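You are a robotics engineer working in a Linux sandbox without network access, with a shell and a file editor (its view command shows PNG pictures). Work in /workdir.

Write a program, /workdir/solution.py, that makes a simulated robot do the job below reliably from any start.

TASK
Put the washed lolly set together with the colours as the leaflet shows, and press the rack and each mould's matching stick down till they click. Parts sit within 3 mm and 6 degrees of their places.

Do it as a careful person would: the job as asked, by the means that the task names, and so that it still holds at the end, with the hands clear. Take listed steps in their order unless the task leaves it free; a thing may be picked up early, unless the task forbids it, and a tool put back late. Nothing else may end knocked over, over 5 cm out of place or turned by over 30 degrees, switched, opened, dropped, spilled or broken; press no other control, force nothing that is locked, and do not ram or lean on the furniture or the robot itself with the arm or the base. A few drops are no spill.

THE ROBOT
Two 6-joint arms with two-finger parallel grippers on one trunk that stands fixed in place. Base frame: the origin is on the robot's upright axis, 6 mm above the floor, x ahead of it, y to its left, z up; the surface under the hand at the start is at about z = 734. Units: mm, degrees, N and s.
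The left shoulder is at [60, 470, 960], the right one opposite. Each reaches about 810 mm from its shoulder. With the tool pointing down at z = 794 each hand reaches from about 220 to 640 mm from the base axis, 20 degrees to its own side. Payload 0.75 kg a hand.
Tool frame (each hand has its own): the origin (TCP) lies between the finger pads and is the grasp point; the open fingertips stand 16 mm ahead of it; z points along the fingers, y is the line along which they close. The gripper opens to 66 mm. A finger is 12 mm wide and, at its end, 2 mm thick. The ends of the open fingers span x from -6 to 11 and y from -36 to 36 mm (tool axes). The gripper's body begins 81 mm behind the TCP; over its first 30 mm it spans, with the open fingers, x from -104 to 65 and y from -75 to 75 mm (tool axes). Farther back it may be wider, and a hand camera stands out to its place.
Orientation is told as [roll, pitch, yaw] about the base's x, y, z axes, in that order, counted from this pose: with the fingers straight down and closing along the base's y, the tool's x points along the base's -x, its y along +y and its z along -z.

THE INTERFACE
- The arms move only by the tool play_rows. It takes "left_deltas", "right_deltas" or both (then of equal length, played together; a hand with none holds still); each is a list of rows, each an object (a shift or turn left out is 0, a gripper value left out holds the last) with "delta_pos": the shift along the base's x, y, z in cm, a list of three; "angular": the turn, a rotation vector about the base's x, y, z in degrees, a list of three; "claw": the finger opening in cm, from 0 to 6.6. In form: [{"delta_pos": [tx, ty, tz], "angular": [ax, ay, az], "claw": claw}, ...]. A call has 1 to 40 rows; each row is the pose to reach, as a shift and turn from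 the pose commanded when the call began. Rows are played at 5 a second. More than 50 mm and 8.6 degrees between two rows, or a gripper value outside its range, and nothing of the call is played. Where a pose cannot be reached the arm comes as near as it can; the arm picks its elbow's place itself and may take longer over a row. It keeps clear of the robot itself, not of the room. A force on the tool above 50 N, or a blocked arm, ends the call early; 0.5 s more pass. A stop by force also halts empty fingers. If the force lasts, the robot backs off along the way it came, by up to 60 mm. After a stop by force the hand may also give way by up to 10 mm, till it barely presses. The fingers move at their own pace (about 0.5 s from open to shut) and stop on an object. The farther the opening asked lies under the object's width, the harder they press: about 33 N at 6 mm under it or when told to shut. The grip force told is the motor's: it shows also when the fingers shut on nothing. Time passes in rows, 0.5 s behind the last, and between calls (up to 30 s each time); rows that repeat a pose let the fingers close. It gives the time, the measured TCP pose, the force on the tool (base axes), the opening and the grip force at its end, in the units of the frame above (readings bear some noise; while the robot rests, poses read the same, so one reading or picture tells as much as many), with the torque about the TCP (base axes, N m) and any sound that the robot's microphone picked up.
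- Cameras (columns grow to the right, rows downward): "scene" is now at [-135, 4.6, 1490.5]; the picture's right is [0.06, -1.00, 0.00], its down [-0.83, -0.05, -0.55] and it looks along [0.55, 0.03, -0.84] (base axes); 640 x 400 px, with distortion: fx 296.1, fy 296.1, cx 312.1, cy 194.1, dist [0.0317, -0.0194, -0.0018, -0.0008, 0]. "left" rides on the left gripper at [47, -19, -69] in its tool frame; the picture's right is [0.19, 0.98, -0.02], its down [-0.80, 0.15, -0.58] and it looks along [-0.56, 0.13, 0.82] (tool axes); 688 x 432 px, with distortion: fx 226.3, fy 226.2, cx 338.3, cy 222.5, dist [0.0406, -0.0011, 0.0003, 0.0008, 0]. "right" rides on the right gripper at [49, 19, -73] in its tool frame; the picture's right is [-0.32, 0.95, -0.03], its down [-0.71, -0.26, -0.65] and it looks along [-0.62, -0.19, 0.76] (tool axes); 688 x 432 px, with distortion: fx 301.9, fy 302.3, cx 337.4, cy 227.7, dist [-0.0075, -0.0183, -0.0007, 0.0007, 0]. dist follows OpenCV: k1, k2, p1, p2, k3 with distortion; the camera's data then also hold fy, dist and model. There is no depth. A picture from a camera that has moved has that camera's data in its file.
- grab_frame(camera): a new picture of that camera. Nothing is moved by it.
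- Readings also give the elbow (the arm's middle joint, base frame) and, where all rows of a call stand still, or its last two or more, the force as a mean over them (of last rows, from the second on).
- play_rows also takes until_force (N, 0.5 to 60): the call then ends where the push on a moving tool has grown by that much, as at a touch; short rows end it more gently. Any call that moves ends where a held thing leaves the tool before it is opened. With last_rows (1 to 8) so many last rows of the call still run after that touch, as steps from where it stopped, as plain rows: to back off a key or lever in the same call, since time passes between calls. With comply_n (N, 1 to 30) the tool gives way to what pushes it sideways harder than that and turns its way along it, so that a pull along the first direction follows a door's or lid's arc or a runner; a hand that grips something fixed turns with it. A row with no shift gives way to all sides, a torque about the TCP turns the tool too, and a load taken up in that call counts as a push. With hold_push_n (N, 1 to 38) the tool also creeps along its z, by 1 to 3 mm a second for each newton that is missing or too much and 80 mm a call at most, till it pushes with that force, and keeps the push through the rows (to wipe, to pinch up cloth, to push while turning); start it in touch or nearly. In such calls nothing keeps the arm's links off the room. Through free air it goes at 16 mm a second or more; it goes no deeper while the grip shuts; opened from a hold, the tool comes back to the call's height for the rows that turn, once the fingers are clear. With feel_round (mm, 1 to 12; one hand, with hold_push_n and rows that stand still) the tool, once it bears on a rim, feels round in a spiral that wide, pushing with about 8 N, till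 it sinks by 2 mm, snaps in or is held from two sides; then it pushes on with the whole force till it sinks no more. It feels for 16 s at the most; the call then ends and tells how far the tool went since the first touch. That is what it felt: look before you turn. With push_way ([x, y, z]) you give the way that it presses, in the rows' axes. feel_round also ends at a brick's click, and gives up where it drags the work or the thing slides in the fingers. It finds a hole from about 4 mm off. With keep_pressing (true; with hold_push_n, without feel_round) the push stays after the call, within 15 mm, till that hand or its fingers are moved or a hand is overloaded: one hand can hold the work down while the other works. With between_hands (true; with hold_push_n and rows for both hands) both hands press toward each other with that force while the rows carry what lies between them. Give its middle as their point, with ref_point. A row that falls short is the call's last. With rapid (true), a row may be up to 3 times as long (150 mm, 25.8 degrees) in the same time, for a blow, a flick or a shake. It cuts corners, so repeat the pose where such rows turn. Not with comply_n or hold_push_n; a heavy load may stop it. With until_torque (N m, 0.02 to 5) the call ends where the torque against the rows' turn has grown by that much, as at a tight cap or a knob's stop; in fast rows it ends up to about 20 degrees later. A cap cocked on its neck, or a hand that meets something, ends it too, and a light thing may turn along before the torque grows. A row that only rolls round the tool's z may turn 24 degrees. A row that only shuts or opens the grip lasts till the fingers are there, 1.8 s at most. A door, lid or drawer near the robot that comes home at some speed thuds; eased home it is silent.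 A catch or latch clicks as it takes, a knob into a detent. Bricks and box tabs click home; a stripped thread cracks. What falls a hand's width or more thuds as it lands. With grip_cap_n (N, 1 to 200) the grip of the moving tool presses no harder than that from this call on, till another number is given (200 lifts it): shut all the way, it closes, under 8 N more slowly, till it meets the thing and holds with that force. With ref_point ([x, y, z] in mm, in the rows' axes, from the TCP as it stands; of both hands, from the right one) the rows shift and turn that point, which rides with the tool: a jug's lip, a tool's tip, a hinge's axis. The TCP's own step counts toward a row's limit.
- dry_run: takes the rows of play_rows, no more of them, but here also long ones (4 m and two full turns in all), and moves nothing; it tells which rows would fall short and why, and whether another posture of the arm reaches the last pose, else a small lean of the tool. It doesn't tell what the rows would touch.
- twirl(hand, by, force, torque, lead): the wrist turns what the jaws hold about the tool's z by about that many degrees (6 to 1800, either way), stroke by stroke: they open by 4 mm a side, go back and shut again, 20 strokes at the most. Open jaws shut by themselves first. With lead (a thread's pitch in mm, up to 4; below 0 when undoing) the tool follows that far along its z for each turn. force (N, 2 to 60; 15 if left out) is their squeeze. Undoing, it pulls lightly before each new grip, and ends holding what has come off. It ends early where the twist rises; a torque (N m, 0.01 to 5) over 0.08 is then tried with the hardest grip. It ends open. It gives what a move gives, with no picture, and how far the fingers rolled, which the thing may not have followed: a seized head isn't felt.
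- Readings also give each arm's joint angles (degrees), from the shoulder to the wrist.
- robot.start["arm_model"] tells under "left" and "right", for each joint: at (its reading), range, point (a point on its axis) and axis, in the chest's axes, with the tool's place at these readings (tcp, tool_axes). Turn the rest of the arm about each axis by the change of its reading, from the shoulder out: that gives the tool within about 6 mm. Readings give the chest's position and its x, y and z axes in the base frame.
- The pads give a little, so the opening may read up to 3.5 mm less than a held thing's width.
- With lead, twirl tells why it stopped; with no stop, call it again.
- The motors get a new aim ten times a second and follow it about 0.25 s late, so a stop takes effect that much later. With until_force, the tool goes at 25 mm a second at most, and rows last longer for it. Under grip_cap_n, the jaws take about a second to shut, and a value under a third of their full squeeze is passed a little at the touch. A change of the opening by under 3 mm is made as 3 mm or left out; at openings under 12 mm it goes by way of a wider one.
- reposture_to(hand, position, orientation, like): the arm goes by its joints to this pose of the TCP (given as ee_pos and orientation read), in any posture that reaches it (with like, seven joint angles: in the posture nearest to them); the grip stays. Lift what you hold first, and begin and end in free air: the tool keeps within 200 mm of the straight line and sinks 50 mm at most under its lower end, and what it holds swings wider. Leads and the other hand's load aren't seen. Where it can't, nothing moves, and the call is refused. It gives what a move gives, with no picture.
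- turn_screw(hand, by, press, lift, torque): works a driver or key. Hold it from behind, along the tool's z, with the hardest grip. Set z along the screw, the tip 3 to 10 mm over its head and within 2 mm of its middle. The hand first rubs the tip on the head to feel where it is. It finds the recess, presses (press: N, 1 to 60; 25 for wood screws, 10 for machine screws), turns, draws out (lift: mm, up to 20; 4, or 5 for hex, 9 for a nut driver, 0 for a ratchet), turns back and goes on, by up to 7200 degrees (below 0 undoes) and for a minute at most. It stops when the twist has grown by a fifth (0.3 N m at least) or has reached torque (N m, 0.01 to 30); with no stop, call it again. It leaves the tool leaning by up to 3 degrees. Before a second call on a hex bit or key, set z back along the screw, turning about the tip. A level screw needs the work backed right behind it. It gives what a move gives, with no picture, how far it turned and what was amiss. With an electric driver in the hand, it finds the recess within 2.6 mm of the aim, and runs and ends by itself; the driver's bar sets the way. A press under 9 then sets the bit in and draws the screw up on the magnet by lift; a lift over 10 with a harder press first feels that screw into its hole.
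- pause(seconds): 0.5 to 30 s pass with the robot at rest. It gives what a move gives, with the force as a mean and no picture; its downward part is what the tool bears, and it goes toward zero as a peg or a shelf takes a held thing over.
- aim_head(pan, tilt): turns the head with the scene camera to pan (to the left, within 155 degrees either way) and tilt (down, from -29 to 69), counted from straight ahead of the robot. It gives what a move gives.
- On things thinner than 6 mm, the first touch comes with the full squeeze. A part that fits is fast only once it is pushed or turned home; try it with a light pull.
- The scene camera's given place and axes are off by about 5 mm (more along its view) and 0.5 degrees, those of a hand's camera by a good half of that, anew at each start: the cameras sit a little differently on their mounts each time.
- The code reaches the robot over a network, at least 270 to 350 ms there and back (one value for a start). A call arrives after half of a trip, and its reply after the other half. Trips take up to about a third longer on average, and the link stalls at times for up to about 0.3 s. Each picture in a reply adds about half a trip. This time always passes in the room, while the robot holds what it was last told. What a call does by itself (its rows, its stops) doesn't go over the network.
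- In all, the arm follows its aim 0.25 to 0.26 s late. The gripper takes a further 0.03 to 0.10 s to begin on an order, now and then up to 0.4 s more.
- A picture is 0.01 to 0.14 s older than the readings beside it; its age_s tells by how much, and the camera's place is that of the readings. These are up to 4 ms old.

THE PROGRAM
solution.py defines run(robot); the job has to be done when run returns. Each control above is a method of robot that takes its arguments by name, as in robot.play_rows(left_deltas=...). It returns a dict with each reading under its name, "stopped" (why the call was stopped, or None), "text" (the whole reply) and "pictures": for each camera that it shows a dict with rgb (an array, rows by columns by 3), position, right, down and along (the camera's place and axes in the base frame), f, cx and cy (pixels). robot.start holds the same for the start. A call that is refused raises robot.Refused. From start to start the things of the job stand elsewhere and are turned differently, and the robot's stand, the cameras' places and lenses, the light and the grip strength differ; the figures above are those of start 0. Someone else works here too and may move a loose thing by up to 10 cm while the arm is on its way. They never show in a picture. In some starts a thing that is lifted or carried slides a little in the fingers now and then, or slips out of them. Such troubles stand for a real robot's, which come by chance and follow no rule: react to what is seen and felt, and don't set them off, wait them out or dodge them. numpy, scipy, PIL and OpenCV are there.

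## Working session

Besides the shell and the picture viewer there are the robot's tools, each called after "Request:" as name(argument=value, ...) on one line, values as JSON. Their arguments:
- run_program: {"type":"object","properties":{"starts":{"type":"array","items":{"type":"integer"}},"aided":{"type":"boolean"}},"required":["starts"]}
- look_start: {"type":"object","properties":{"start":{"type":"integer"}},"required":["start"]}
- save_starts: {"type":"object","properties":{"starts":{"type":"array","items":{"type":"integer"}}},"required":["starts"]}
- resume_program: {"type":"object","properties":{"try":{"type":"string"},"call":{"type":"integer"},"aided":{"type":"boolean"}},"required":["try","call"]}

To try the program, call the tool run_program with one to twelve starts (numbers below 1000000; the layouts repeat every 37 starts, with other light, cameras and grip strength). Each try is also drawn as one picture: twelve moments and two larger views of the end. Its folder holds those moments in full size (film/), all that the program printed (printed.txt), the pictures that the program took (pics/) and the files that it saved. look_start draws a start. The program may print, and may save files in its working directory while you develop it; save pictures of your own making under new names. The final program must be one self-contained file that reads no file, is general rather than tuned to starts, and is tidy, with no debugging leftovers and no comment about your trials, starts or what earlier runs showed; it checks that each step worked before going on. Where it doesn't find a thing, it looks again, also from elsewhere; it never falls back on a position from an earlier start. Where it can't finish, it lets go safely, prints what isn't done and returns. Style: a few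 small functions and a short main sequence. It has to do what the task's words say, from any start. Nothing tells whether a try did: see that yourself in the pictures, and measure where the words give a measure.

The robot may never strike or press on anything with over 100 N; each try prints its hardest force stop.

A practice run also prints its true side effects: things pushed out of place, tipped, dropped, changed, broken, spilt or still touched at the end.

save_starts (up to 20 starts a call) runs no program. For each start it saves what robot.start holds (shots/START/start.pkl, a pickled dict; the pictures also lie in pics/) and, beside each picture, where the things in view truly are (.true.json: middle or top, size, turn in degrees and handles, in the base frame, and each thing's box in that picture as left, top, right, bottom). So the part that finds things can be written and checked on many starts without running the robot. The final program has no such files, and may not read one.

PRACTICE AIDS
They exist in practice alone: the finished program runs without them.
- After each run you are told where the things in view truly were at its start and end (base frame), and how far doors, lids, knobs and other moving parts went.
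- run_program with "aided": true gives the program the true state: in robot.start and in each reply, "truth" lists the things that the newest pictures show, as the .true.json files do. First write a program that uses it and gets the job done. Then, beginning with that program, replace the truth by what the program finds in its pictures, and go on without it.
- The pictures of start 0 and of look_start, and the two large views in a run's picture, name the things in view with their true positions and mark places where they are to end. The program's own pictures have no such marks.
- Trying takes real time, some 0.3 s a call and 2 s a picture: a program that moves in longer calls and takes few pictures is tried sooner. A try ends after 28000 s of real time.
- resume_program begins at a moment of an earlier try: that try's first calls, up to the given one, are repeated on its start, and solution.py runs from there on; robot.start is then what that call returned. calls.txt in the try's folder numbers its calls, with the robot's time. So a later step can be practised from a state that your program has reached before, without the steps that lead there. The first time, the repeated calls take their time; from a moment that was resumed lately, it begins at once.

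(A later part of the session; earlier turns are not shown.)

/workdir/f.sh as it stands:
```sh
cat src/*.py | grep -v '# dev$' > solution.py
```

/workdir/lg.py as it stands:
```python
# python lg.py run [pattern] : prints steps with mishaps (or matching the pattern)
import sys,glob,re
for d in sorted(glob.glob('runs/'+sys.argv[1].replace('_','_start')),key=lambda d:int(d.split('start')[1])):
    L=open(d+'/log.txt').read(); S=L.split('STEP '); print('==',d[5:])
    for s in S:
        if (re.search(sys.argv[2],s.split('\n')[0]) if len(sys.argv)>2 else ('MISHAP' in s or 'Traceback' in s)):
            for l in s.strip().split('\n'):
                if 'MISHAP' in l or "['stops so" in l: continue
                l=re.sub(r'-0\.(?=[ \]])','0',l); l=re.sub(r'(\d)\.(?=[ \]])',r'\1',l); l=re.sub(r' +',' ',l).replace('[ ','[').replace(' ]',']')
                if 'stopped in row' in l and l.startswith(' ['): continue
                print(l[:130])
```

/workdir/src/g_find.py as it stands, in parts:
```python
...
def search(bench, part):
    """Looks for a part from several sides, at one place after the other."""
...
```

Request:
run_program(starts=[2010,2047,2019,2021,2024,2029,2033,2048])

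```text
start 2010: the program ran to its end; ended at 1285 s after 593 calls; force stops 0; side effects: none; picture: runs/038_start2010/film.png
truly, at the start (base frame, mm): lolly stand middle [552.0, 136.0, 768.0], turned -102.0 degrees; purple lolly mould middle [366.0, 403.0, 767.0], turned 137.0 degrees; yellow lolly mould middle [426.0, 359.0, 767.0], turned 132.0 degrees; red lolly mould middle [628.0, 340.0, 767.0], turned -171.0 degrees; blue lolly mould middle [455.0, 278.0, 767.0], turned 22.0 degrees; orange lolly mould middle [345.0, 308.0, 767.0], turned 126.0 degrees; green lolly mould middle [604.0, 279.0, 767.0], turned -12.0 degrees; lolly rack middle [367.0, 124.0, 746.0], turned 100.0 degrees; purple lolly stick middle [332.0, -53.0, 753.0], turned -56.0 degrees; yellow lolly stick middle [401.0, -28.0, 753.0], turned 153.0 degrees; red lolly stick middle [676.0, -142.0, 753.0], turned 159.0 degrees; blue lolly stick middle [539.0, -11.0, 753.0], turned -100.0 degrees; orange lolly stick middle [578.0, -172.0, 753.0], turned -52.0 degrees; green lolly stick middle [635.0, -60.0, 753.0], turned -49.0 degrees; spinner bowl middle [536.0, -612.0, 776.0], turned -90.0 degrees; pump collar middle [435.0, 433.0, 749.0], turned 102.0 degrees
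truly, at the end (base frame, mm): lolly stand middle [360.0, 79.0, 768.0], turned -91.0 degrees; purple lolly mould middle [332.0, 138.0, 775.0], turned 89.0 degrees; yellow lolly mould middle [330.0, 79.0, 775.0], turned 87.0 degrees; red lolly mould middle [330.0, 22.0, 775.0], turned 89.0 degrees; blue lolly mould middle [390.0, 137.0, 773.0], turned -91.0 degrees; orange lolly mould middle [389.0, 78.0, 775.0], turned -92.0 degrees; green lolly mould middle [387.0, 20.0, 775.0], turned -91.0 degrees; lolly rack middle [360.0, 79.0, 805.0], turned 89.0 degrees; purple lolly stick middle [332.0, 137.0, 802.0], turned 89.0 degrees; yellow lolly stick middle [330.0, 79.0, 802.0], turned 89.0 degrees; red lolly stick middle [330.0, 21.0, 802.0], turned 89.0 degrees; blue lolly stick middle [390.0, 136.0, 800.0], turned -91.0 degrees; orange lolly stick middle [389.0, 77.0, 802.0], turned -92.0 degrees; green lolly stick middle [387.0, 20.0, 802.0], turned -92.0 degrees; green pump head middle [339.0, 551.0, 744.0], turned -24.0 degrees; pump collar middle [435.0, 433.0, 749.0], turned 102.0 degrees
MB 349 real 1566 cpu 238 mishaps 1 The lolly set is put together.

start 2047: the program ran to its end; ended at 1239 s after 582 calls; force stops 0; side effects: none; picture: runs/038_start2047/film.png
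truly, at the start (base frame, mm): lolly stand middle [552.0, 136.0, 768.0], turned -102.0 degrees; purple lolly mould middle [366.0, 403.0, 767.0], turned 137.0 degrees; yellow lolly mould middle [426.0, 359.0, 767.0], turned 132.0 degrees; red lolly mould middle [628.0, 340.0, 767.0], turned -171.0 degrees; blue lolly mould middle [455.0, 278.0, 767.0], turned 22.0 degrees; orange lolly mould middle [345.0, 308.0, 767.0], turned 126.0 degrees; green lolly mould middle [604.0, 279.0, 767.0], turned -12.0 degrees; lolly rack middle [367.0, 124.0, 746.0], turned 100.0 degrees; purple lolly stick middle [333.0, -53.0, 753.0], turned -56.0 degrees; yellow lolly stick middle [401.0, -29.0, 753.0], turned 153.0 degrees; red lolly stick middle [676.0, -143.0, 753.0], turned 160.0 degrees; blue lolly stick middle [541.0, -11.0, 753.0], turned -100.0 degrees; orange lolly stick middle [582.0, -172.0, 753.0], turned -54.0 degrees; green lolly stick middle [637.0, -58.0, 753.0], turned -49.0 degrees; pump collar middle [435.0, 433.0, 749.0], turned 102.0 degrees; pump barrel middle [570.0, 492.0, 788.0], turned -116.0 degrees
truly, at the end (base frame, mm): lolly stand middle [363.0, 81.0, 768.0], turned -90.0 degrees; purple lolly mould middle [333.0, 138.0, 775.0], turned 91.0 degrees; yellow lolly mould middle [334.0, 80.0, 775.0], turned 90.0 degrees; red lolly mould middle [334.0, 22.0, 775.0], turned 91.0 degrees; blue lolly mould middle [393.0, 138.0, 775.0], turned -90.0 degrees; orange lolly mould middle [392.0, 80.0, 775.0], turned -89.0 degrees; green lolly mould middle [392.0, 23.0, 775.0], turned -90.0 degrees; lolly rack middle [363.0, 81.0, 805.0], turned 90.0 degrees; purple lolly stick middle [333.0, 138.0, 802.0], turned 91.0 degrees; yellow lolly stick middle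 [334.0, 80.0, 802.0], turned 90.0 degrees; red lolly stick middle [334.0, 22.0, 802.0], turned 90.0 degrees; blue lolly stick middle [393.0, 138.0, 802.0], turned -91.0 degrees; orange lolly stick middle [392.0, 80.0, 802.0], turned -89.0 degrees; green lolly stick middle [392.0, 22.0, 802.0], turned 90.0 degrees; green pump head middle [339.0, 551.0, 744.0], turned -24.0 degrees; pump collar middle [435.0, 433.0, 749.0], turned 102.0 degrees
MB 351 real 1604 cpu 226 mishaps 0 The lolly set is put together.

start 2019: the program ran to its end; ended at 1434 s after 617 calls; force stops 0; side effects: none; picture: runs/038_start2019/film.png
truly, at the start (base frame, mm): lolly stand middle [561.0, 110.0, 777.0], turned -71.0 degrees; yellow lolly mould middle [339.0, 194.0, 776.0], turned 101.0 degrees; green lolly mould middle [405.0, 276.0, 776.0], turned -83.0 degrees; red lolly mould middle [276.0, 384.0, 776.0], turned -19.0 degrees; purple lolly mould middle [548.0, 269.0, 776.0], turned -151.0 degrees; orange lolly mould middle [622.0, 333.0, 776.0], turned 49.0 degrees; blue lolly mould middle [335.0, 291.0, 776.0], turned -62.0 degrees; lolly rack middle [374.0, 46.0, 755.0], turned -88.0 degrees; yellow lolly stick middle [408.0, -101.0, 789.0], turned -57.0 degrees; green lolly stick middle [493.0, -46.0, 762.0], turned 66.0 degrees; red lolly stick middle [606.0, -60.0, 762.0], turned 168.0 degrees; purple lolly stick middle [659.0, -46.0, 762.0], turned -20.0 degrees; orange lolly stick middle [343.0, -194.0, 762.0], turned 13.0 degrees; blue lolly stick middle [509.0, -222.0, 762.0], turned 67.0 degrees; stick block middle [486.0, -134.0, 757.0], turned -84.0 degrees; crank grip middle [465.0, -291.0, 756.0], turned 92.0 degrees
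truly, at the end (base frame, mm): lolly stand middle [350.0, 80.0, 777.0], turned -90.0 degrees; yellow lolly mould middle [320.0, 140.0, 785.0], turned 91.0 degrees; green lolly mould middle [321.0, 80.0, 785.0], turned -88.0 degrees; red lolly mould middle [322.0, 19.0, 785.0], turned 90.0 degrees; purple lolly mould middle [380.0, 140.0, 785.0], turned 90.0 degrees; orange lolly mould middle [380.0, 81.0, 785.0], turned -89.0 degrees; blue lolly mould middle [380.0, 21.0, 785.0], turned 90.0 degrees; lolly rack middle [350.0, 80.0, 814.0], turned -90.0 degrees; yellow lolly stick middle [320.0, 139.0, 811.0], turned -91.0 degrees; green lolly stick middle [321.0, 79.0, 812.0], turned 90.0 degrees; red lolly stick middle [322.0, 21.0, 812.0], turned 90.0 degrees; purple lolly stick middle [380.0, 140.0, 812.0], turned -91.0 degrees; orange lolly stick middle [380.0, 82.0, 812.0], turned 90.0 degrees; blue lolly stick middle [380.0, 22.0, 812.0], turned 90.0 degrees; green pump head middle [278.0, 464.0, 752.0], turned -119.0 degrees; pump collar middle [397.0, 471.0, 757.0], turned 64.0 degrees
MB 353 real 1742 cpu 227 mishaps 0 The lolly set is put together.

start 2021: the program ran to its end; ended at 1351 s after 598 calls; force stops 0; side effects: none; picture: runs/038_start2021/film.png
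truly, at the start (base frame, mm): lolly stand middle [583.0, -8.0, 781.0], turned 97.0 degrees; purple lolly mould middle [500.0, 264.0, 781.0], turned 118.0 degrees; yellow lolly mould middle [544.0, 120.0, 781.0], turned 4.0 degrees; orange lolly mould middle [471.0, 187.0, 781.0], turned -175.0 degrees; green lolly mould middle [266.0, 247.0, 781.0], turned 80.0 degrees; blue lolly mould middle [409.0, 128.0, 781.0], turned 3.0 degrees; red lolly mould middle [291.0, 80.0, 781.0], turned 15.0 degrees; lolly rack middle [386.0, -63.0, 757.0], turned -81.0 degrees; purple lolly stick middle [378.0, -348.0, 765.0], turned 167.0 degrees; yellow lolly stick middle [348.0, -230.0, 765.0], turned 168.0 degrees; orange lolly stick middle [515.0, -322.0, 795.0], turned 156.0 degrees; green lolly stick middle [645.0, -189.0, 765.0], turned -153.0 degrees; blue lolly stick middle [517.0, -169.0, 765.0], turned -113.0 degrees; red lolly stick middle [671.0, -276.0, 765.0], turned -155.0 degrees; stick block middle [507.0, -280.0, 760.0], turned -79.0 degrees; pump collar middle [359.0, 282.0, 759.0], turned 93.0 degrees
truly, at the end (base frame, mm): lolly stand middle [374.0, -26.0, 781.0], turned 90.0 degrees; purple lolly mould middle [341.0, 38.0, 789.0], turned 89.0 degrees; yellow lolly mould middle [342.0, -27.0, 789.0], turned -90.0 degrees; orange lolly mould middle [342.0, -89.0, 789.0], turned 90.0 degrees; green lolly mould middle [406.0, 37.0, 789.0], turned -89.0 degrees; blue lolly mould middle [405.0, -27.0, 789.0], turned -90.0 degrees; red lolly mould middle [405.0, -89.0, 789.0], turned -90.0 degrees; lolly rack middle [374.0, -26.0, 821.0], turned -90.0 degrees; purple lolly stick middle [341.0, 38.0, 818.0], turned 89.0 degrees; yellow lolly stick middle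 [342.0, -27.0, 818.0], turned 88.0 degrees; orange lolly stick middle [342.0, -89.0, 818.0], turned 90.0 degrees; green lolly stick middle [406.0, 37.0, 818.0], turned -91.0 degrees; blue lolly stick middle [405.0, -27.0, 818.0], turned 90.0 degrees; red lolly stick middle [405.0, -89.0, 818.0], turned -90.0 degrees; pump collar middle [346.0, 434.0, 759.0], turned 113.0 degrees; pump barrel middle [518.0, 431.0, 799.0], turned -74.0 degrees
MB 351 real 1473 cpu 231 mishaps 0 The lolly set is put together.

start 2024: the program ran to its end; ended at 1359 s after 594 calls; force stops 0; side effects: none; picture: runs/038_start2024/film.png
truly, at the start (base frame, mm): lolly stand middle [565.0, 9.0, 781.0], turned -14.0 degrees; yellow lolly mould middle [373.0, 327.0, 780.0], turned -8.0 degrees; green lolly mould middle [701.0, 193.0, 780.0], turned 167.0 degrees; red lolly mould middle [621.0, 192.0, 780.0], turned -142.0 degrees; purple lolly mould middle [485.0, 227.0, 780.0], turned 167.0 degrees; orange lolly mould middle [543.0, 207.0, 780.0], turned 81.0 degrees; blue lolly mould middle [405.0, 240.0, 780.0], turned 71.0 degrees; lolly rack middle [368.0, 18.0, 758.0], turned -102.0 degrees; yellow lolly stick middle [409.0, -328.0, 766.0], turned 44.0 degrees; green lolly stick middle [499.0, -140.0, 766.0], turned 46.0 degrees; red lolly stick middle [532.0, -297.0, 766.0], turned -35.0 degrees; purple lolly stick middle [243.0, -261.0, 766.0], turned -139.0 degrees; orange lolly stick middle [283.0, -159.0, 766.0], turned -62.0 degrees; blue lolly stick middle [597.0, -127.0, 766.0], turned -59.0 degrees; stick block middle [405.0, -233.0, 803.0], turned -103.0 degrees; crank grip middle [430.0, -399.0, 759.0], turned 105.0 degrees
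truly, at the end (base frame, mm): lolly stand middle [369.0, 35.0, 781.0], turned -90.0 degrees; yellow lolly mould middle [338.0, 95.0, 788.0], turned -92.0 degrees; green lolly mould middle [338.0, 35.0, 788.0], turned 90.0 degrees; red lolly mould middle [338.0, -25.0, 788.0], turned 90.0 degrees; purple lolly mould middle [398.0, 94.0, 788.0], turned -90.0 degrees; orange lolly mould middle [398.0, 36.0, 788.0], turned -89.0 degrees; blue lolly mould middle [398.0, -24.0, 788.0], turned -89.0 degrees; lolly rack middle [369.0, 35.0, 818.0], turned -90.0 degrees; yellow lolly stick middle [338.0, 94.0, 815.0], turned -90.0 degrees; green lolly stick middle [338.0, 35.0, 816.0], turned -91.0 degrees; red lolly stick middle [338.0, -25.0, 816.0], turned -89.0 degrees; purple lolly stick middle [398.0, 94.0, 816.0], turned -90.0 degrees; orange lolly stick middle [398.0, 37.0, 815.0], turned -89.0 degrees; blue lolly stick middle [398.0, -25.0, 815.0], turned -90.0 degrees; vacuum flask middle [554.0, -472.0, 878.0], turned -123.0 degrees; drive plate middle [250.0, -454.0, 775.0], turned -104.0 degrees
MB 355 real 1710 cpu 245 mishaps 2 The lolly set is put together.

start 2029: the program ran to its end; ended at 1350 s after 630 calls; force stops 0; side effects: none; picture: runs/038_start2029/film.png
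truly, at the start (base frame, mm): lolly stand middle [562.0, 42.0, 770.0], turned 75.0 degrees; purple lolly mould middle [457.0, 375.0, 769.0], turned 175.0 degrees; yellow lolly mould middle [501.0, 228.0, 769.0], turned 17.0 degrees; orange lolly mould middle [484.0, 302.0, 769.0], turned 13.0 degrees; green lolly mould middle [443.0, 229.0, 769.0], turned -92.0 degrees; blue lolly mould middle [578.0, 308.0, 769.0], turned 42.0 degrees; red lolly mould middle [602.0, 221.0, 769.0], turned 58.0 degrees; lolly rack middle [363.0, 14.0, 749.0], turned -87.0 degrees; purple lolly stick middle [634.0, -221.0, 756.0], turned -98.0 degrees; yellow lolly stick middle [341.0, -171.0, 756.0], turned 145.0 degrees; orange lolly stick middle [643.0, -146.0, 756.0], turned -160.0 degrees; green lolly stick middle [556.0, -251.0, 755.0], turned -30.0 degrees; blue lolly stick middle [442.0, -237.0, 756.0], turned -117.0 degrees; red lolly stick middle [587.0, -119.0, 756.0], turned 46.0 degrees; green pump head middle [333.0, 439.0, 747.0], turned -82.0 degrees; pump collar middle [450.0, 455.0, 752.0], turned 90.0 degrees
truly, at the end (base frame, mm): lolly stand middle [357.0, 21.0, 770.0], turned 91.0 degrees; purple lolly mould middle [327.0, 76.0, 777.0], turned 91.0 degrees; yellow lolly mould middle [329.0, 21.0, 777.0], turned 92.0 degrees; orange lolly mould middle [330.0, -36.0, 777.0], turned 91.0 degrees; green lolly mould middle [384.0, 78.0, 777.0], turned -89.0 degrees; blue lolly mould middle [384.0, 21.0, 777.0], turned -89.0 degrees; red lolly mould middle [384.0, -36.0, 777.0], turned -89.0 degrees; lolly rack middle [357.0, 21.0, 805.0], turned -89.0 degrees; purple lolly stick middle [327.0, 76.0, 802.0], turned -89.0 degrees; yellow lolly stick middle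 [329.0, 21.0, 802.0], turned -89.0 degrees; orange lolly stick middle [330.0, -35.0, 802.0], turned -90.0 degrees; green lolly stick middle [384.0, 79.0, 802.0], turned 91.0 degrees; blue lolly stick middle [384.0, 22.0, 802.0], turned -90.0 degrees; red lolly stick middle [385.0, -35.0, 802.0], turned 91.0 degrees; green pump head middle [333.0, 439.0, 747.0], turned -82.0 degrees; drive plate middle [369.0, -423.0, 766.0], turned -102.0 degrees
MB 354 real 1645 cpu 209 mishaps 1 The lolly set is put together.

start 2033: the program ran to its end; ended at 1290 s after 627 calls; force stops 0; side effects: none; picture: runs/038_start2033/film.png
truly, at the start (base frame, mm): lolly stand middle [565.0, -23.0, 782.0], turned -102.0 degrees; purple lolly mould middle [444.0, 236.0, 781.0], turned -166.0 degrees; yellow lolly mould middle [482.0, 171.0, 781.0], turned -55.0 degrees; green lolly mould middle [596.0, 239.0, 781.0], turned 89.0 degrees; red lolly mould middle [407.0, 316.0, 781.0], turned 21.0 degrees; orange lolly mould middle [604.0, 165.0, 781.0], turned -17.0 degrees; blue lolly mould middle [682.0, 179.0, 781.0], turned 157.0 degrees; lolly rack middle [398.0, 1.0, 758.0], turned -105.0 degrees; purple lolly stick middle [636.0, -292.0, 766.0], turned 43.0 degrees; yellow lolly stick middle [267.0, -176.0, 766.0], turned 123.0 degrees; green lolly stick middle [583.0, -196.0, 760.0], turned 140.0 degrees; red lolly stick middle [452.0, -360.0, 766.0], turned 41.0 degrees; orange lolly stick middle [585.0, -246.0, 762.0], turned 33.0 degrees; blue lolly stick middle [531.0, -160.0, 772.0], turned 76.0 degrees; stick block middle [430.0, -228.0, 760.0], turned -104.0 degrees; crank grip middle [378.0, -379.0, 759.0], turned 50.0 degrees
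truly, at the end (base frame, mm): lolly stand middle [377.0, -1.0, 782.0], turned -101.0 degrees; purple lolly mould middle [358.0, 69.0, 790.0], turned -101.0 degrees; yellow lolly mould middle [345.0, 7.0, 790.0], turned 78.0 degrees; green lolly mould middle [332.0, -57.0, 790.0], turned -100.0 degrees; red lolly mould middle [423.0, 57.0, 790.0], turned 78.0 degrees; orange lolly mould middle [408.0, -8.0, 790.0], turned -103.0 degrees; blue lolly mould middle [395.0, -69.0, 790.0], turned 78.0 degrees; lolly rack middle [377.0, -1.0, 822.0], turned -102.0 degrees; purple lolly stick middle [358.0, 69.0, 819.0], turned -101.0 degrees; yellow lolly stick middle [345.0, 7.0, 819.0], turned 79.0 degrees; green lolly stick middle [332.0, -57.0, 819.0], turned -102.0 degrees; red lolly stick middle [423.0, 57.0, 819.0], turned 79.0 degrees; orange lolly stick middle [408.0, -8.0, 819.0], turned 79.0 degrees; blue lolly stick middle [395.0, -69.0, 819.0], turned -101.0 degrees; drive plate middle [292.0, -441.0, 770.0], turned -74.0 degrees; crank grip middle [378.0, -379.0, 759.0], turned 50.0 degrees
MB 350 real 1520 cpu 243 mishaps 0 The lolly set is put together.

start 2048: the program ran to its end; ended at 1393 s after 612 calls; force stops 0; side effects: none; picture: runs/038_start2048/film.png
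truly, at the start (base frame, mm): lolly stand middle [550.0, 47.0, 776.0], turned -93.0 degrees; yellow lolly mould middle [590.0, 305.0, 775.0], turned 132.0 degrees; green lolly mould middle [594.0, 230.0, 775.0], turned -96.0 degrees; red lolly mould middle [508.0, 315.0, 775.0], turned 7.0 degrees; purple lolly mould middle [386.0, 295.0, 775.0], turned 37.0 degrees; orange lolly mould middle [451.0, 245.0, 775.0], turned 12.0 degrees; blue lolly mould middle [686.0, 252.0, 775.0], turned 33.0 degrees; lolly rack middle [370.0, 69.0, 752.0], turned -95.0 degrees; yellow lolly stick middle [262.0, -227.0, 760.0], turned -109.0 degrees; green lolly stick middle [341.0, -85.0, 758.0], turned -44.0 degrees; red lolly stick middle [561.0, -162.0, 760.0], turned 40.0 degrees; purple lolly stick middle [566.0, -291.0, 760.0], turned -98.0 degrees; orange lolly stick middle [593.0, -214.0, 760.0], turned -42.0 degrees; blue lolly stick middle [554.0, -100.0, 760.0], turned 97.0 degrees; stick block middle [425.0, -194.0, 799.0], turned 81.0 degrees; pump collar middle [438.0, 348.0, 754.0], turned 116.0 degrees
truly, at the end (base frame, mm): lolly stand middle [373.0, 41.0, 776.0], turned -89.0 degrees; yellow lolly mould middle [341.0, 105.0, 784.0], turned 90.0 degrees; green lolly mould middle [342.0, 40.0, 784.0], turned -90.0 degrees; red lolly mould middle [343.0, -24.0, 784.0], turned 91.0 degrees; purple lolly mould middle [404.0, 105.0, 784.0], turned -88.0 degrees; orange lolly mould middle [406.0, 41.0, 784.0], turned -88.0 degrees; blue lolly mould middle [406.0, -22.0, 784.0], turned -88.0 degrees; lolly rack middle [373.0, 41.0, 816.0], turned -89.0 degrees; yellow lolly stick middle [341.0, 105.0, 813.0], turned 90.0 degrees; green lolly stick middle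 [342.0, 40.0, 813.0], turned 90.0 degrees; red lolly stick middle [343.0, -24.0, 813.0], turned 90.0 degrees; purple lolly stick middle [404.0, 105.0, 813.0], turned -89.0 degrees; orange lolly stick middle [406.0, 41.0, 813.0], turned -89.0 degrees; blue lolly stick middle [406.0, -22.0, 813.0], turned -89.0 degrees; green pump head middle [340.0, 451.0, 748.0], turned -66.0 degrees; drive plate middle [359.0, -519.0, 766.0], turned -133.0 degrees
MB 356 real 1622 cpu 283 mishaps 1 The lolly set is put together.
```

```bash
cd /workdir && sh f.sh; cp -r src old/src_v10; python lg.py 038_2010 'blue' | grep -v 'see block' | tail -32; python lg.py '038_*' | grep -v '^ *push\|^ *see\|SEATED\|shut\|meet\|heard\|pressed' | cut -c1-110; grep -h BLOCK runs/038_*/log.txt | tr -s ' ' | tr '\n' ';'
```

```text
 down [0.9 1.7 -0.2 0.2 -0.4 0.4] [3 -3.5 16.5]
 see rack 2 0.97 [0.2 0.3 0 0 0 -0.1] 197
 see blue mould 2 1.0 [0.1 -0.6 0.4 0 0.1 0.3] 197
SEATED blue mould [0.3 0.5 0.2 0.1 -0.3 0.8] 197 422.9
put_in blue stick 338 749.1
 pick blue stick right 31.6 565 [0.6 0 -0.8 555.5 -14.6 769.6]
 see blue stick 1 0.71 [-0.2 -0.5 -1.2 0 -0.2 0.1] 340
 see blue stick 1 0.61 [-0.1 -0.1 -0.2 0 -0.1 0] 343
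 shut right blue stick 6.2 7.5 0 [0.3 -1.1 -0.2 0.1 0.2 -0.1] 346 777.1
 meet 9.5 9 [-0.4 0.2 0.9]
 see blue stick 2 0.89 [0.6 1 -0.3 0.3 0.1 -1.8] 351
 see blue stick 3 0.91 [0 0 0 0.2 0.1 -0.4] 353
 shut left blue stick 10.4 11.7 0 [-0.2 -1.1 -0.9 0.2 0.4 0] 356 797.5
 see rack 2 0.93 [0.3 0.3 0 0 0 0.1] 362
 see blue stick 2 0.77 [-0.4 -0.4 -0.3 -0.6 0.4 -0.4] 362
 push 0 [0.2 -0.1 28] [1 0 4]
 push 0 [-0.1 -0.6 23.6] [3 -2 5]
 push 0 [0 -0.4 20.4] [2 -2 7]
 push 0 [-0.1 -0.5 14.3] [2 -2 6]
 push 0 [-0.3 -0.5 13.1] [2 -2 6]
 push 2 [-0.7 0 11.4] [3 -3 5]
 push 2 [-0.6 -0.1 8.4] [2 -1 6]
 push 2 [-0.6 0.1 5.9] [4 -2 6]
 push 2 [-0.7 0 3.1] [3 -2 7]
 push 2 [-0.8 0.1 0.9] [4 -3 7]
 push 2 [-0.7 -0.1 0.1] [3 -2 6]
 [377 t833.7] None ['heard: snap']
 push 4 [-0.9 0.1 -1.3] [-1 0 8]
 pressed True [0 -0.7 -1.5 0.3 -0.4 0.2] [6.7 -4.3 9.8]
 see rack 2 0.94 [-0.2 -0.5 0 0 0 0.2] 382
 see blue stick 2 0.98 [0.1 -0.3 0.3 0.1 0 -0.1] 382
SEATED blue stick [0.4 -0.3 -1.2 0.4 -0.4 -0.2] 382 838.4
== 038_start2010
put_in orange stick 479 1051.4
 pick orange stick right 53.7 1894 [0.4 0.1 -0.9 604.8 -152.3 779]
 BLOCK 25.0 [29.9 30.4]
the right arm is held up
 LAG right [-7.1 -4.4 -17.3] 6 [13.8 7.8 -4.8] 491
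 pick orange stick right 59.4 1894 [0.4 0.1 -0.9 605.9 -151.9 779]
 BLOCK 31.0 [45.1 29.3]
 BLOCK 27.0 [44 28.8]
== 038_start2019
== 038_start2021
== 038_start2024
put_in red stick 519 1172.8
 pick red stick right 62.3 1836 [0.4 0.7 -0.6 546.1 -283.8 781.2]
 ROUTE right 0.4 519
 ROUTE right 0.4 520
the right arm finds no free way
 pick red stick right 67.4 1895 [0.5 0.8 -0.4 552.6 -274.7 786.9]
 ROUTE right 0.35 522
 ROUTE right 0.4 531
 ROUTE right 0.4 532
the right arm finds no free way
 ROUTE left 0.4 568
== 038_start2029
put_in red stick 482 1064.7
 pick red stick right 38.4 1949 [0.6 -0.3 -0.7 567.2 -97.6 776.3]
 ROUTE right 0.4 482
 search red stick [387.9 -31.6 817.4] 3 0.95 [0 -0.1 1 388.2 -30.1 813.7] 549
 pick red stick right 12.1 1137 [0 0.1 -1 388.9 -30.8 838.5]
== 038_start2033
== 038_start2047
== 038_start2048
put_in purple stick 565 1270.7
 pick purple stick right 72.9 442 [0.6 0.6 -0.5 574.7 -297.7 772]
 ROUTE right 0.32 565
 ROUTE right 0.4 575
 ROUTE right 0.4 576
the right arm finds no free way
 BLOCK 25.0 [29.9 30.4]; BLOCK 31.0 [45.1 29.3]; BLOCK 27.0 [44. 28.8]; BLOCK 51.0 [61.2 36.4]; BLOCK 36.0 [58. 35.8]; BLOCK 27.0 [53.3 27.5]; BLOCK 27.0 [62. 27.2]; BLOCK 24.0 [32.7 25.5]; BLOCK 26.0 [32.2 25.2]; BLOCK 53.0 [76.7 46.6]; BLOCK 44.0 [71.4 44.1];
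```

```bash
cd /workdir && python lg.py 038_2029 | grep -v 'see block\|see rack' | sed -n '9,60p' | cut -c1-90; grep -h SEATED runs/03[3-8]_*/log.txt | python -c "
import sys,re,numpy as np
z=np.array([float(re.search(r'\[(.*)\]',l).group(1).split()[2]) for l in sys.stdin if 'stick' in l]); print(len(z),np.sort(z)[:6],np.sort(z)[-6:])"
```

```text
 see red stick 2 0.99 [0 -0.1 0.1 -0.7 -0.4 -0.1] 498
 see red stick 3 0.99 [-0.1 -0.1 0.2 0.4 0.3 0] 500
 shut left red stick 10.0 11.2 0 [0 0 -0.5 0.1 0.1 0] 502 1117.4
 see red stick 2 0.87 [0.3 -0.3 0.1 0.5 0 0.6] 508
 push 0 [-0.8 2.3 22.3] [1 -3 2]
 push 0 [-0.4 1.6 21.1] [1 -1 3]
 push 0 [0.6 0.7 19.4] [1 -1 5]
 push 0 [1 -0.2 18.4] [2 -1 8]
 push 0 [1 -0.4 17.4] [2 -2 7]
 push 2 [1 0.2 13.4] [4 -6 6]
 push 2 [1 0.2 13.4] [1 1 4]
 push 4 [-0.4 2.9 6.4] [-2 4 3]
 push 4 [0 2.4 6.3] [0 1 11]
 push 6 [0.2 2.1 6.3] [-7 11 11]
 push 8 [0.2 2.1 6.3] [-6 9 13]
 push 10 [0.3 2 6.2] [-6 10 15]
 push 12 [0.2 2.1 6.2] [-5 9 16]
 push 14 [0.3 2 6.1] [6 -7 23]
 push 16 [0.3 2 6.1] [5 -6 22]
 push 18 [0.3 2 6] [2 -2 22]
 push 20 [0.2 2 6] [-4 4 21]
 push 22 [0 1.9 5.2] [-3 4 24]
 push 24 [-0.2 1.8 5.2] [-4 4 23]
 push 26 [-0.3 1.2 4.4] [-1 0 26]
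 push 28 [-0.5 1.1 4.3] [1 -4 29]
 push 30 [-0.8 1.2 4.3] [0 -3 29]
 push 32 [-1.1 0.9 4] [10 -16 34]
 push 34 [-1 0.8 3.3] [14 -21 37]
 pressed False [-0.9 -1.2 3.3 0.2 -1 0.7] [0.3 -0.3 6.7]
 search red stick [387.9 -31.6 817.4] 3 0.95 [0 -0.1 1 388.2 -30.1 813.7] 549
the red stick can't be pressed as it lies
SEATED red stick [-1.9 -0.8 4 -1.7 8.5 0.3] 551 1199.6
 pick red stick right 12.1 1137 [0 0.1 -1 388.9 -30.8 838.5]
 see red stick 1 0.99 [0.3 -0.1 0 0 0 0.1] 553
 see red stick 1 1.0 [0.3 0 0 0 0 -0.2] 555
 shut right red stick 9.7 11.2 0 [0.2 -0.3 -0.7 0 0.2 0] 557 1212.3
 see red stick 2 0.95 [-0.4 0.3 -0.3 0.4 1 0.4] 563
 push 0 [-0.2 -0.3 28.5] [-7 -8 3]
 push 0 [-0.3 -0.2 23.3] [0 1 5]
 push 0 [0.2 0.6 21] [1 4 6]
 push 0 [0.2 0.7 16.3] [1 2 6]
 push 0 [0.3 0.6 13.7] [0 2 6]
 push 0 [0.3 0.6 13.7] [0 2 6]
 push 2 [0.1 0.5 13] [2 3 7]
 push 4 [0 0.3 11] [-1 -2 6]
 push 4 [-0.1 -0.2 7.8] [2 3 8]
 push 4 [-0.1 -0.2 3.6] [2 2 7]
 [578 t1250.0] None ['heard: snap']
 push 4 [0 -0.3 0.6] [1 0 9]
 pressed True [-0.3 0 0.5 0.3 -0.3 -0.3] [6.4 7.9 10.8]
 see red stick 2 0.99 [0.5 0.2 0.2 0.1 0 0] 583
SEATED red stick [-0.2 0.8 0.7 0.4 -0.3 -0.5] 583 1254.4
264 [-1.2 -0.5 -0.4 -0.4 -0.3 -0.3] [2.  2.3 2.3 2.5 2.9 4. ]
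```

```bash
cd /workdir && sh f.sh && grep -c -i 'dev\b\|dump\|REC\.\|open(\|pickle' solution.py; awk 'length>120' solution.py | wc -l; python -c "import solution"; rm -rf __pycache__/solution*; cp solution.py old/final_v10.py; sed -n '/^def come_in/,/^def let_go/p' solution.py
```

```text
0
0
def come_in(bench, arm, part, index):
    """Brings the open fingers round a part in two stages; looks before each whether it and the room are still there."""
    grasp, giver = part.kind.grasps[index], bench.holder(part)
    arm.claw, views = part.kind.widths[index] + SPARE, [giver.look()] if giver else []
    travel(bench, arm, part.pose @ grasp @ APPROACH[-1])
    for stage, within, less in ((APPROACH[-2], 3, 0), (APPROACH[0], 1.3, NARROWER)):
        views.append(arm.look())
        confirm(bench, part, *((views, FREE) if giver else (views[-1:], FLAT)))
        expected = opening_costs(bench, arm, part, [index]).min()
        follow_block(bench, part, views)
        costs = opening_costs(bench, arm, part, [index])
        if costs.min() > 1.5 * expected + 5:
            raise Mishap(f"the block is in the way to the {part.name}")
        arm.claw -= less * costs.argmin()
        arm.slide(part.pose @ grasp @ stage, 9)
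        arm.settle(part.pose @ grasp @ stage, within * np.repeat((1, 1.5), 3))


def take(bench, arm, part, index):
    """Closes the fingers on a part, and checks by their opening that they hold it."""
    grasp, width = part.kind.grasps[index], part.kind.widths[index]
    part.tried += 6 * np.exp(-np.square((part.kind.grasps - grasp) * (2, 2, 2, .05)).sum((1, 2)))
    come_in(bench, arm, part, index)
    arm.grip(0)
    slip, rolls = untwist(inv(arm.pose) @ part.pose @ grasp), np.arange(-45, 46, 5) * bool(part.colour)
    widths = np.array([span(part.shape, rolled) for rolled in turn(Z, rolls) @ grasp])
    best = np.argmin((np.abs(widths - arm.width - 2) - 2).clip(0) + np.abs(rolls) / 20)  # the pads may have turned it
    if not max(widths[best] - 7, 3) < arm.width < min(widths[best] + 3, width + 6):
        part.match = 0
        raise Mishap(f"the fingers have missed the {part.name}")
    arm.load, arm.grasp = part, index
    arm.hold = twist(slip * (1, 0, 1, 0, 1, 0)) @ inv(turn(Z, rolls[best]) @ grasp)


def let_go(arm):
```

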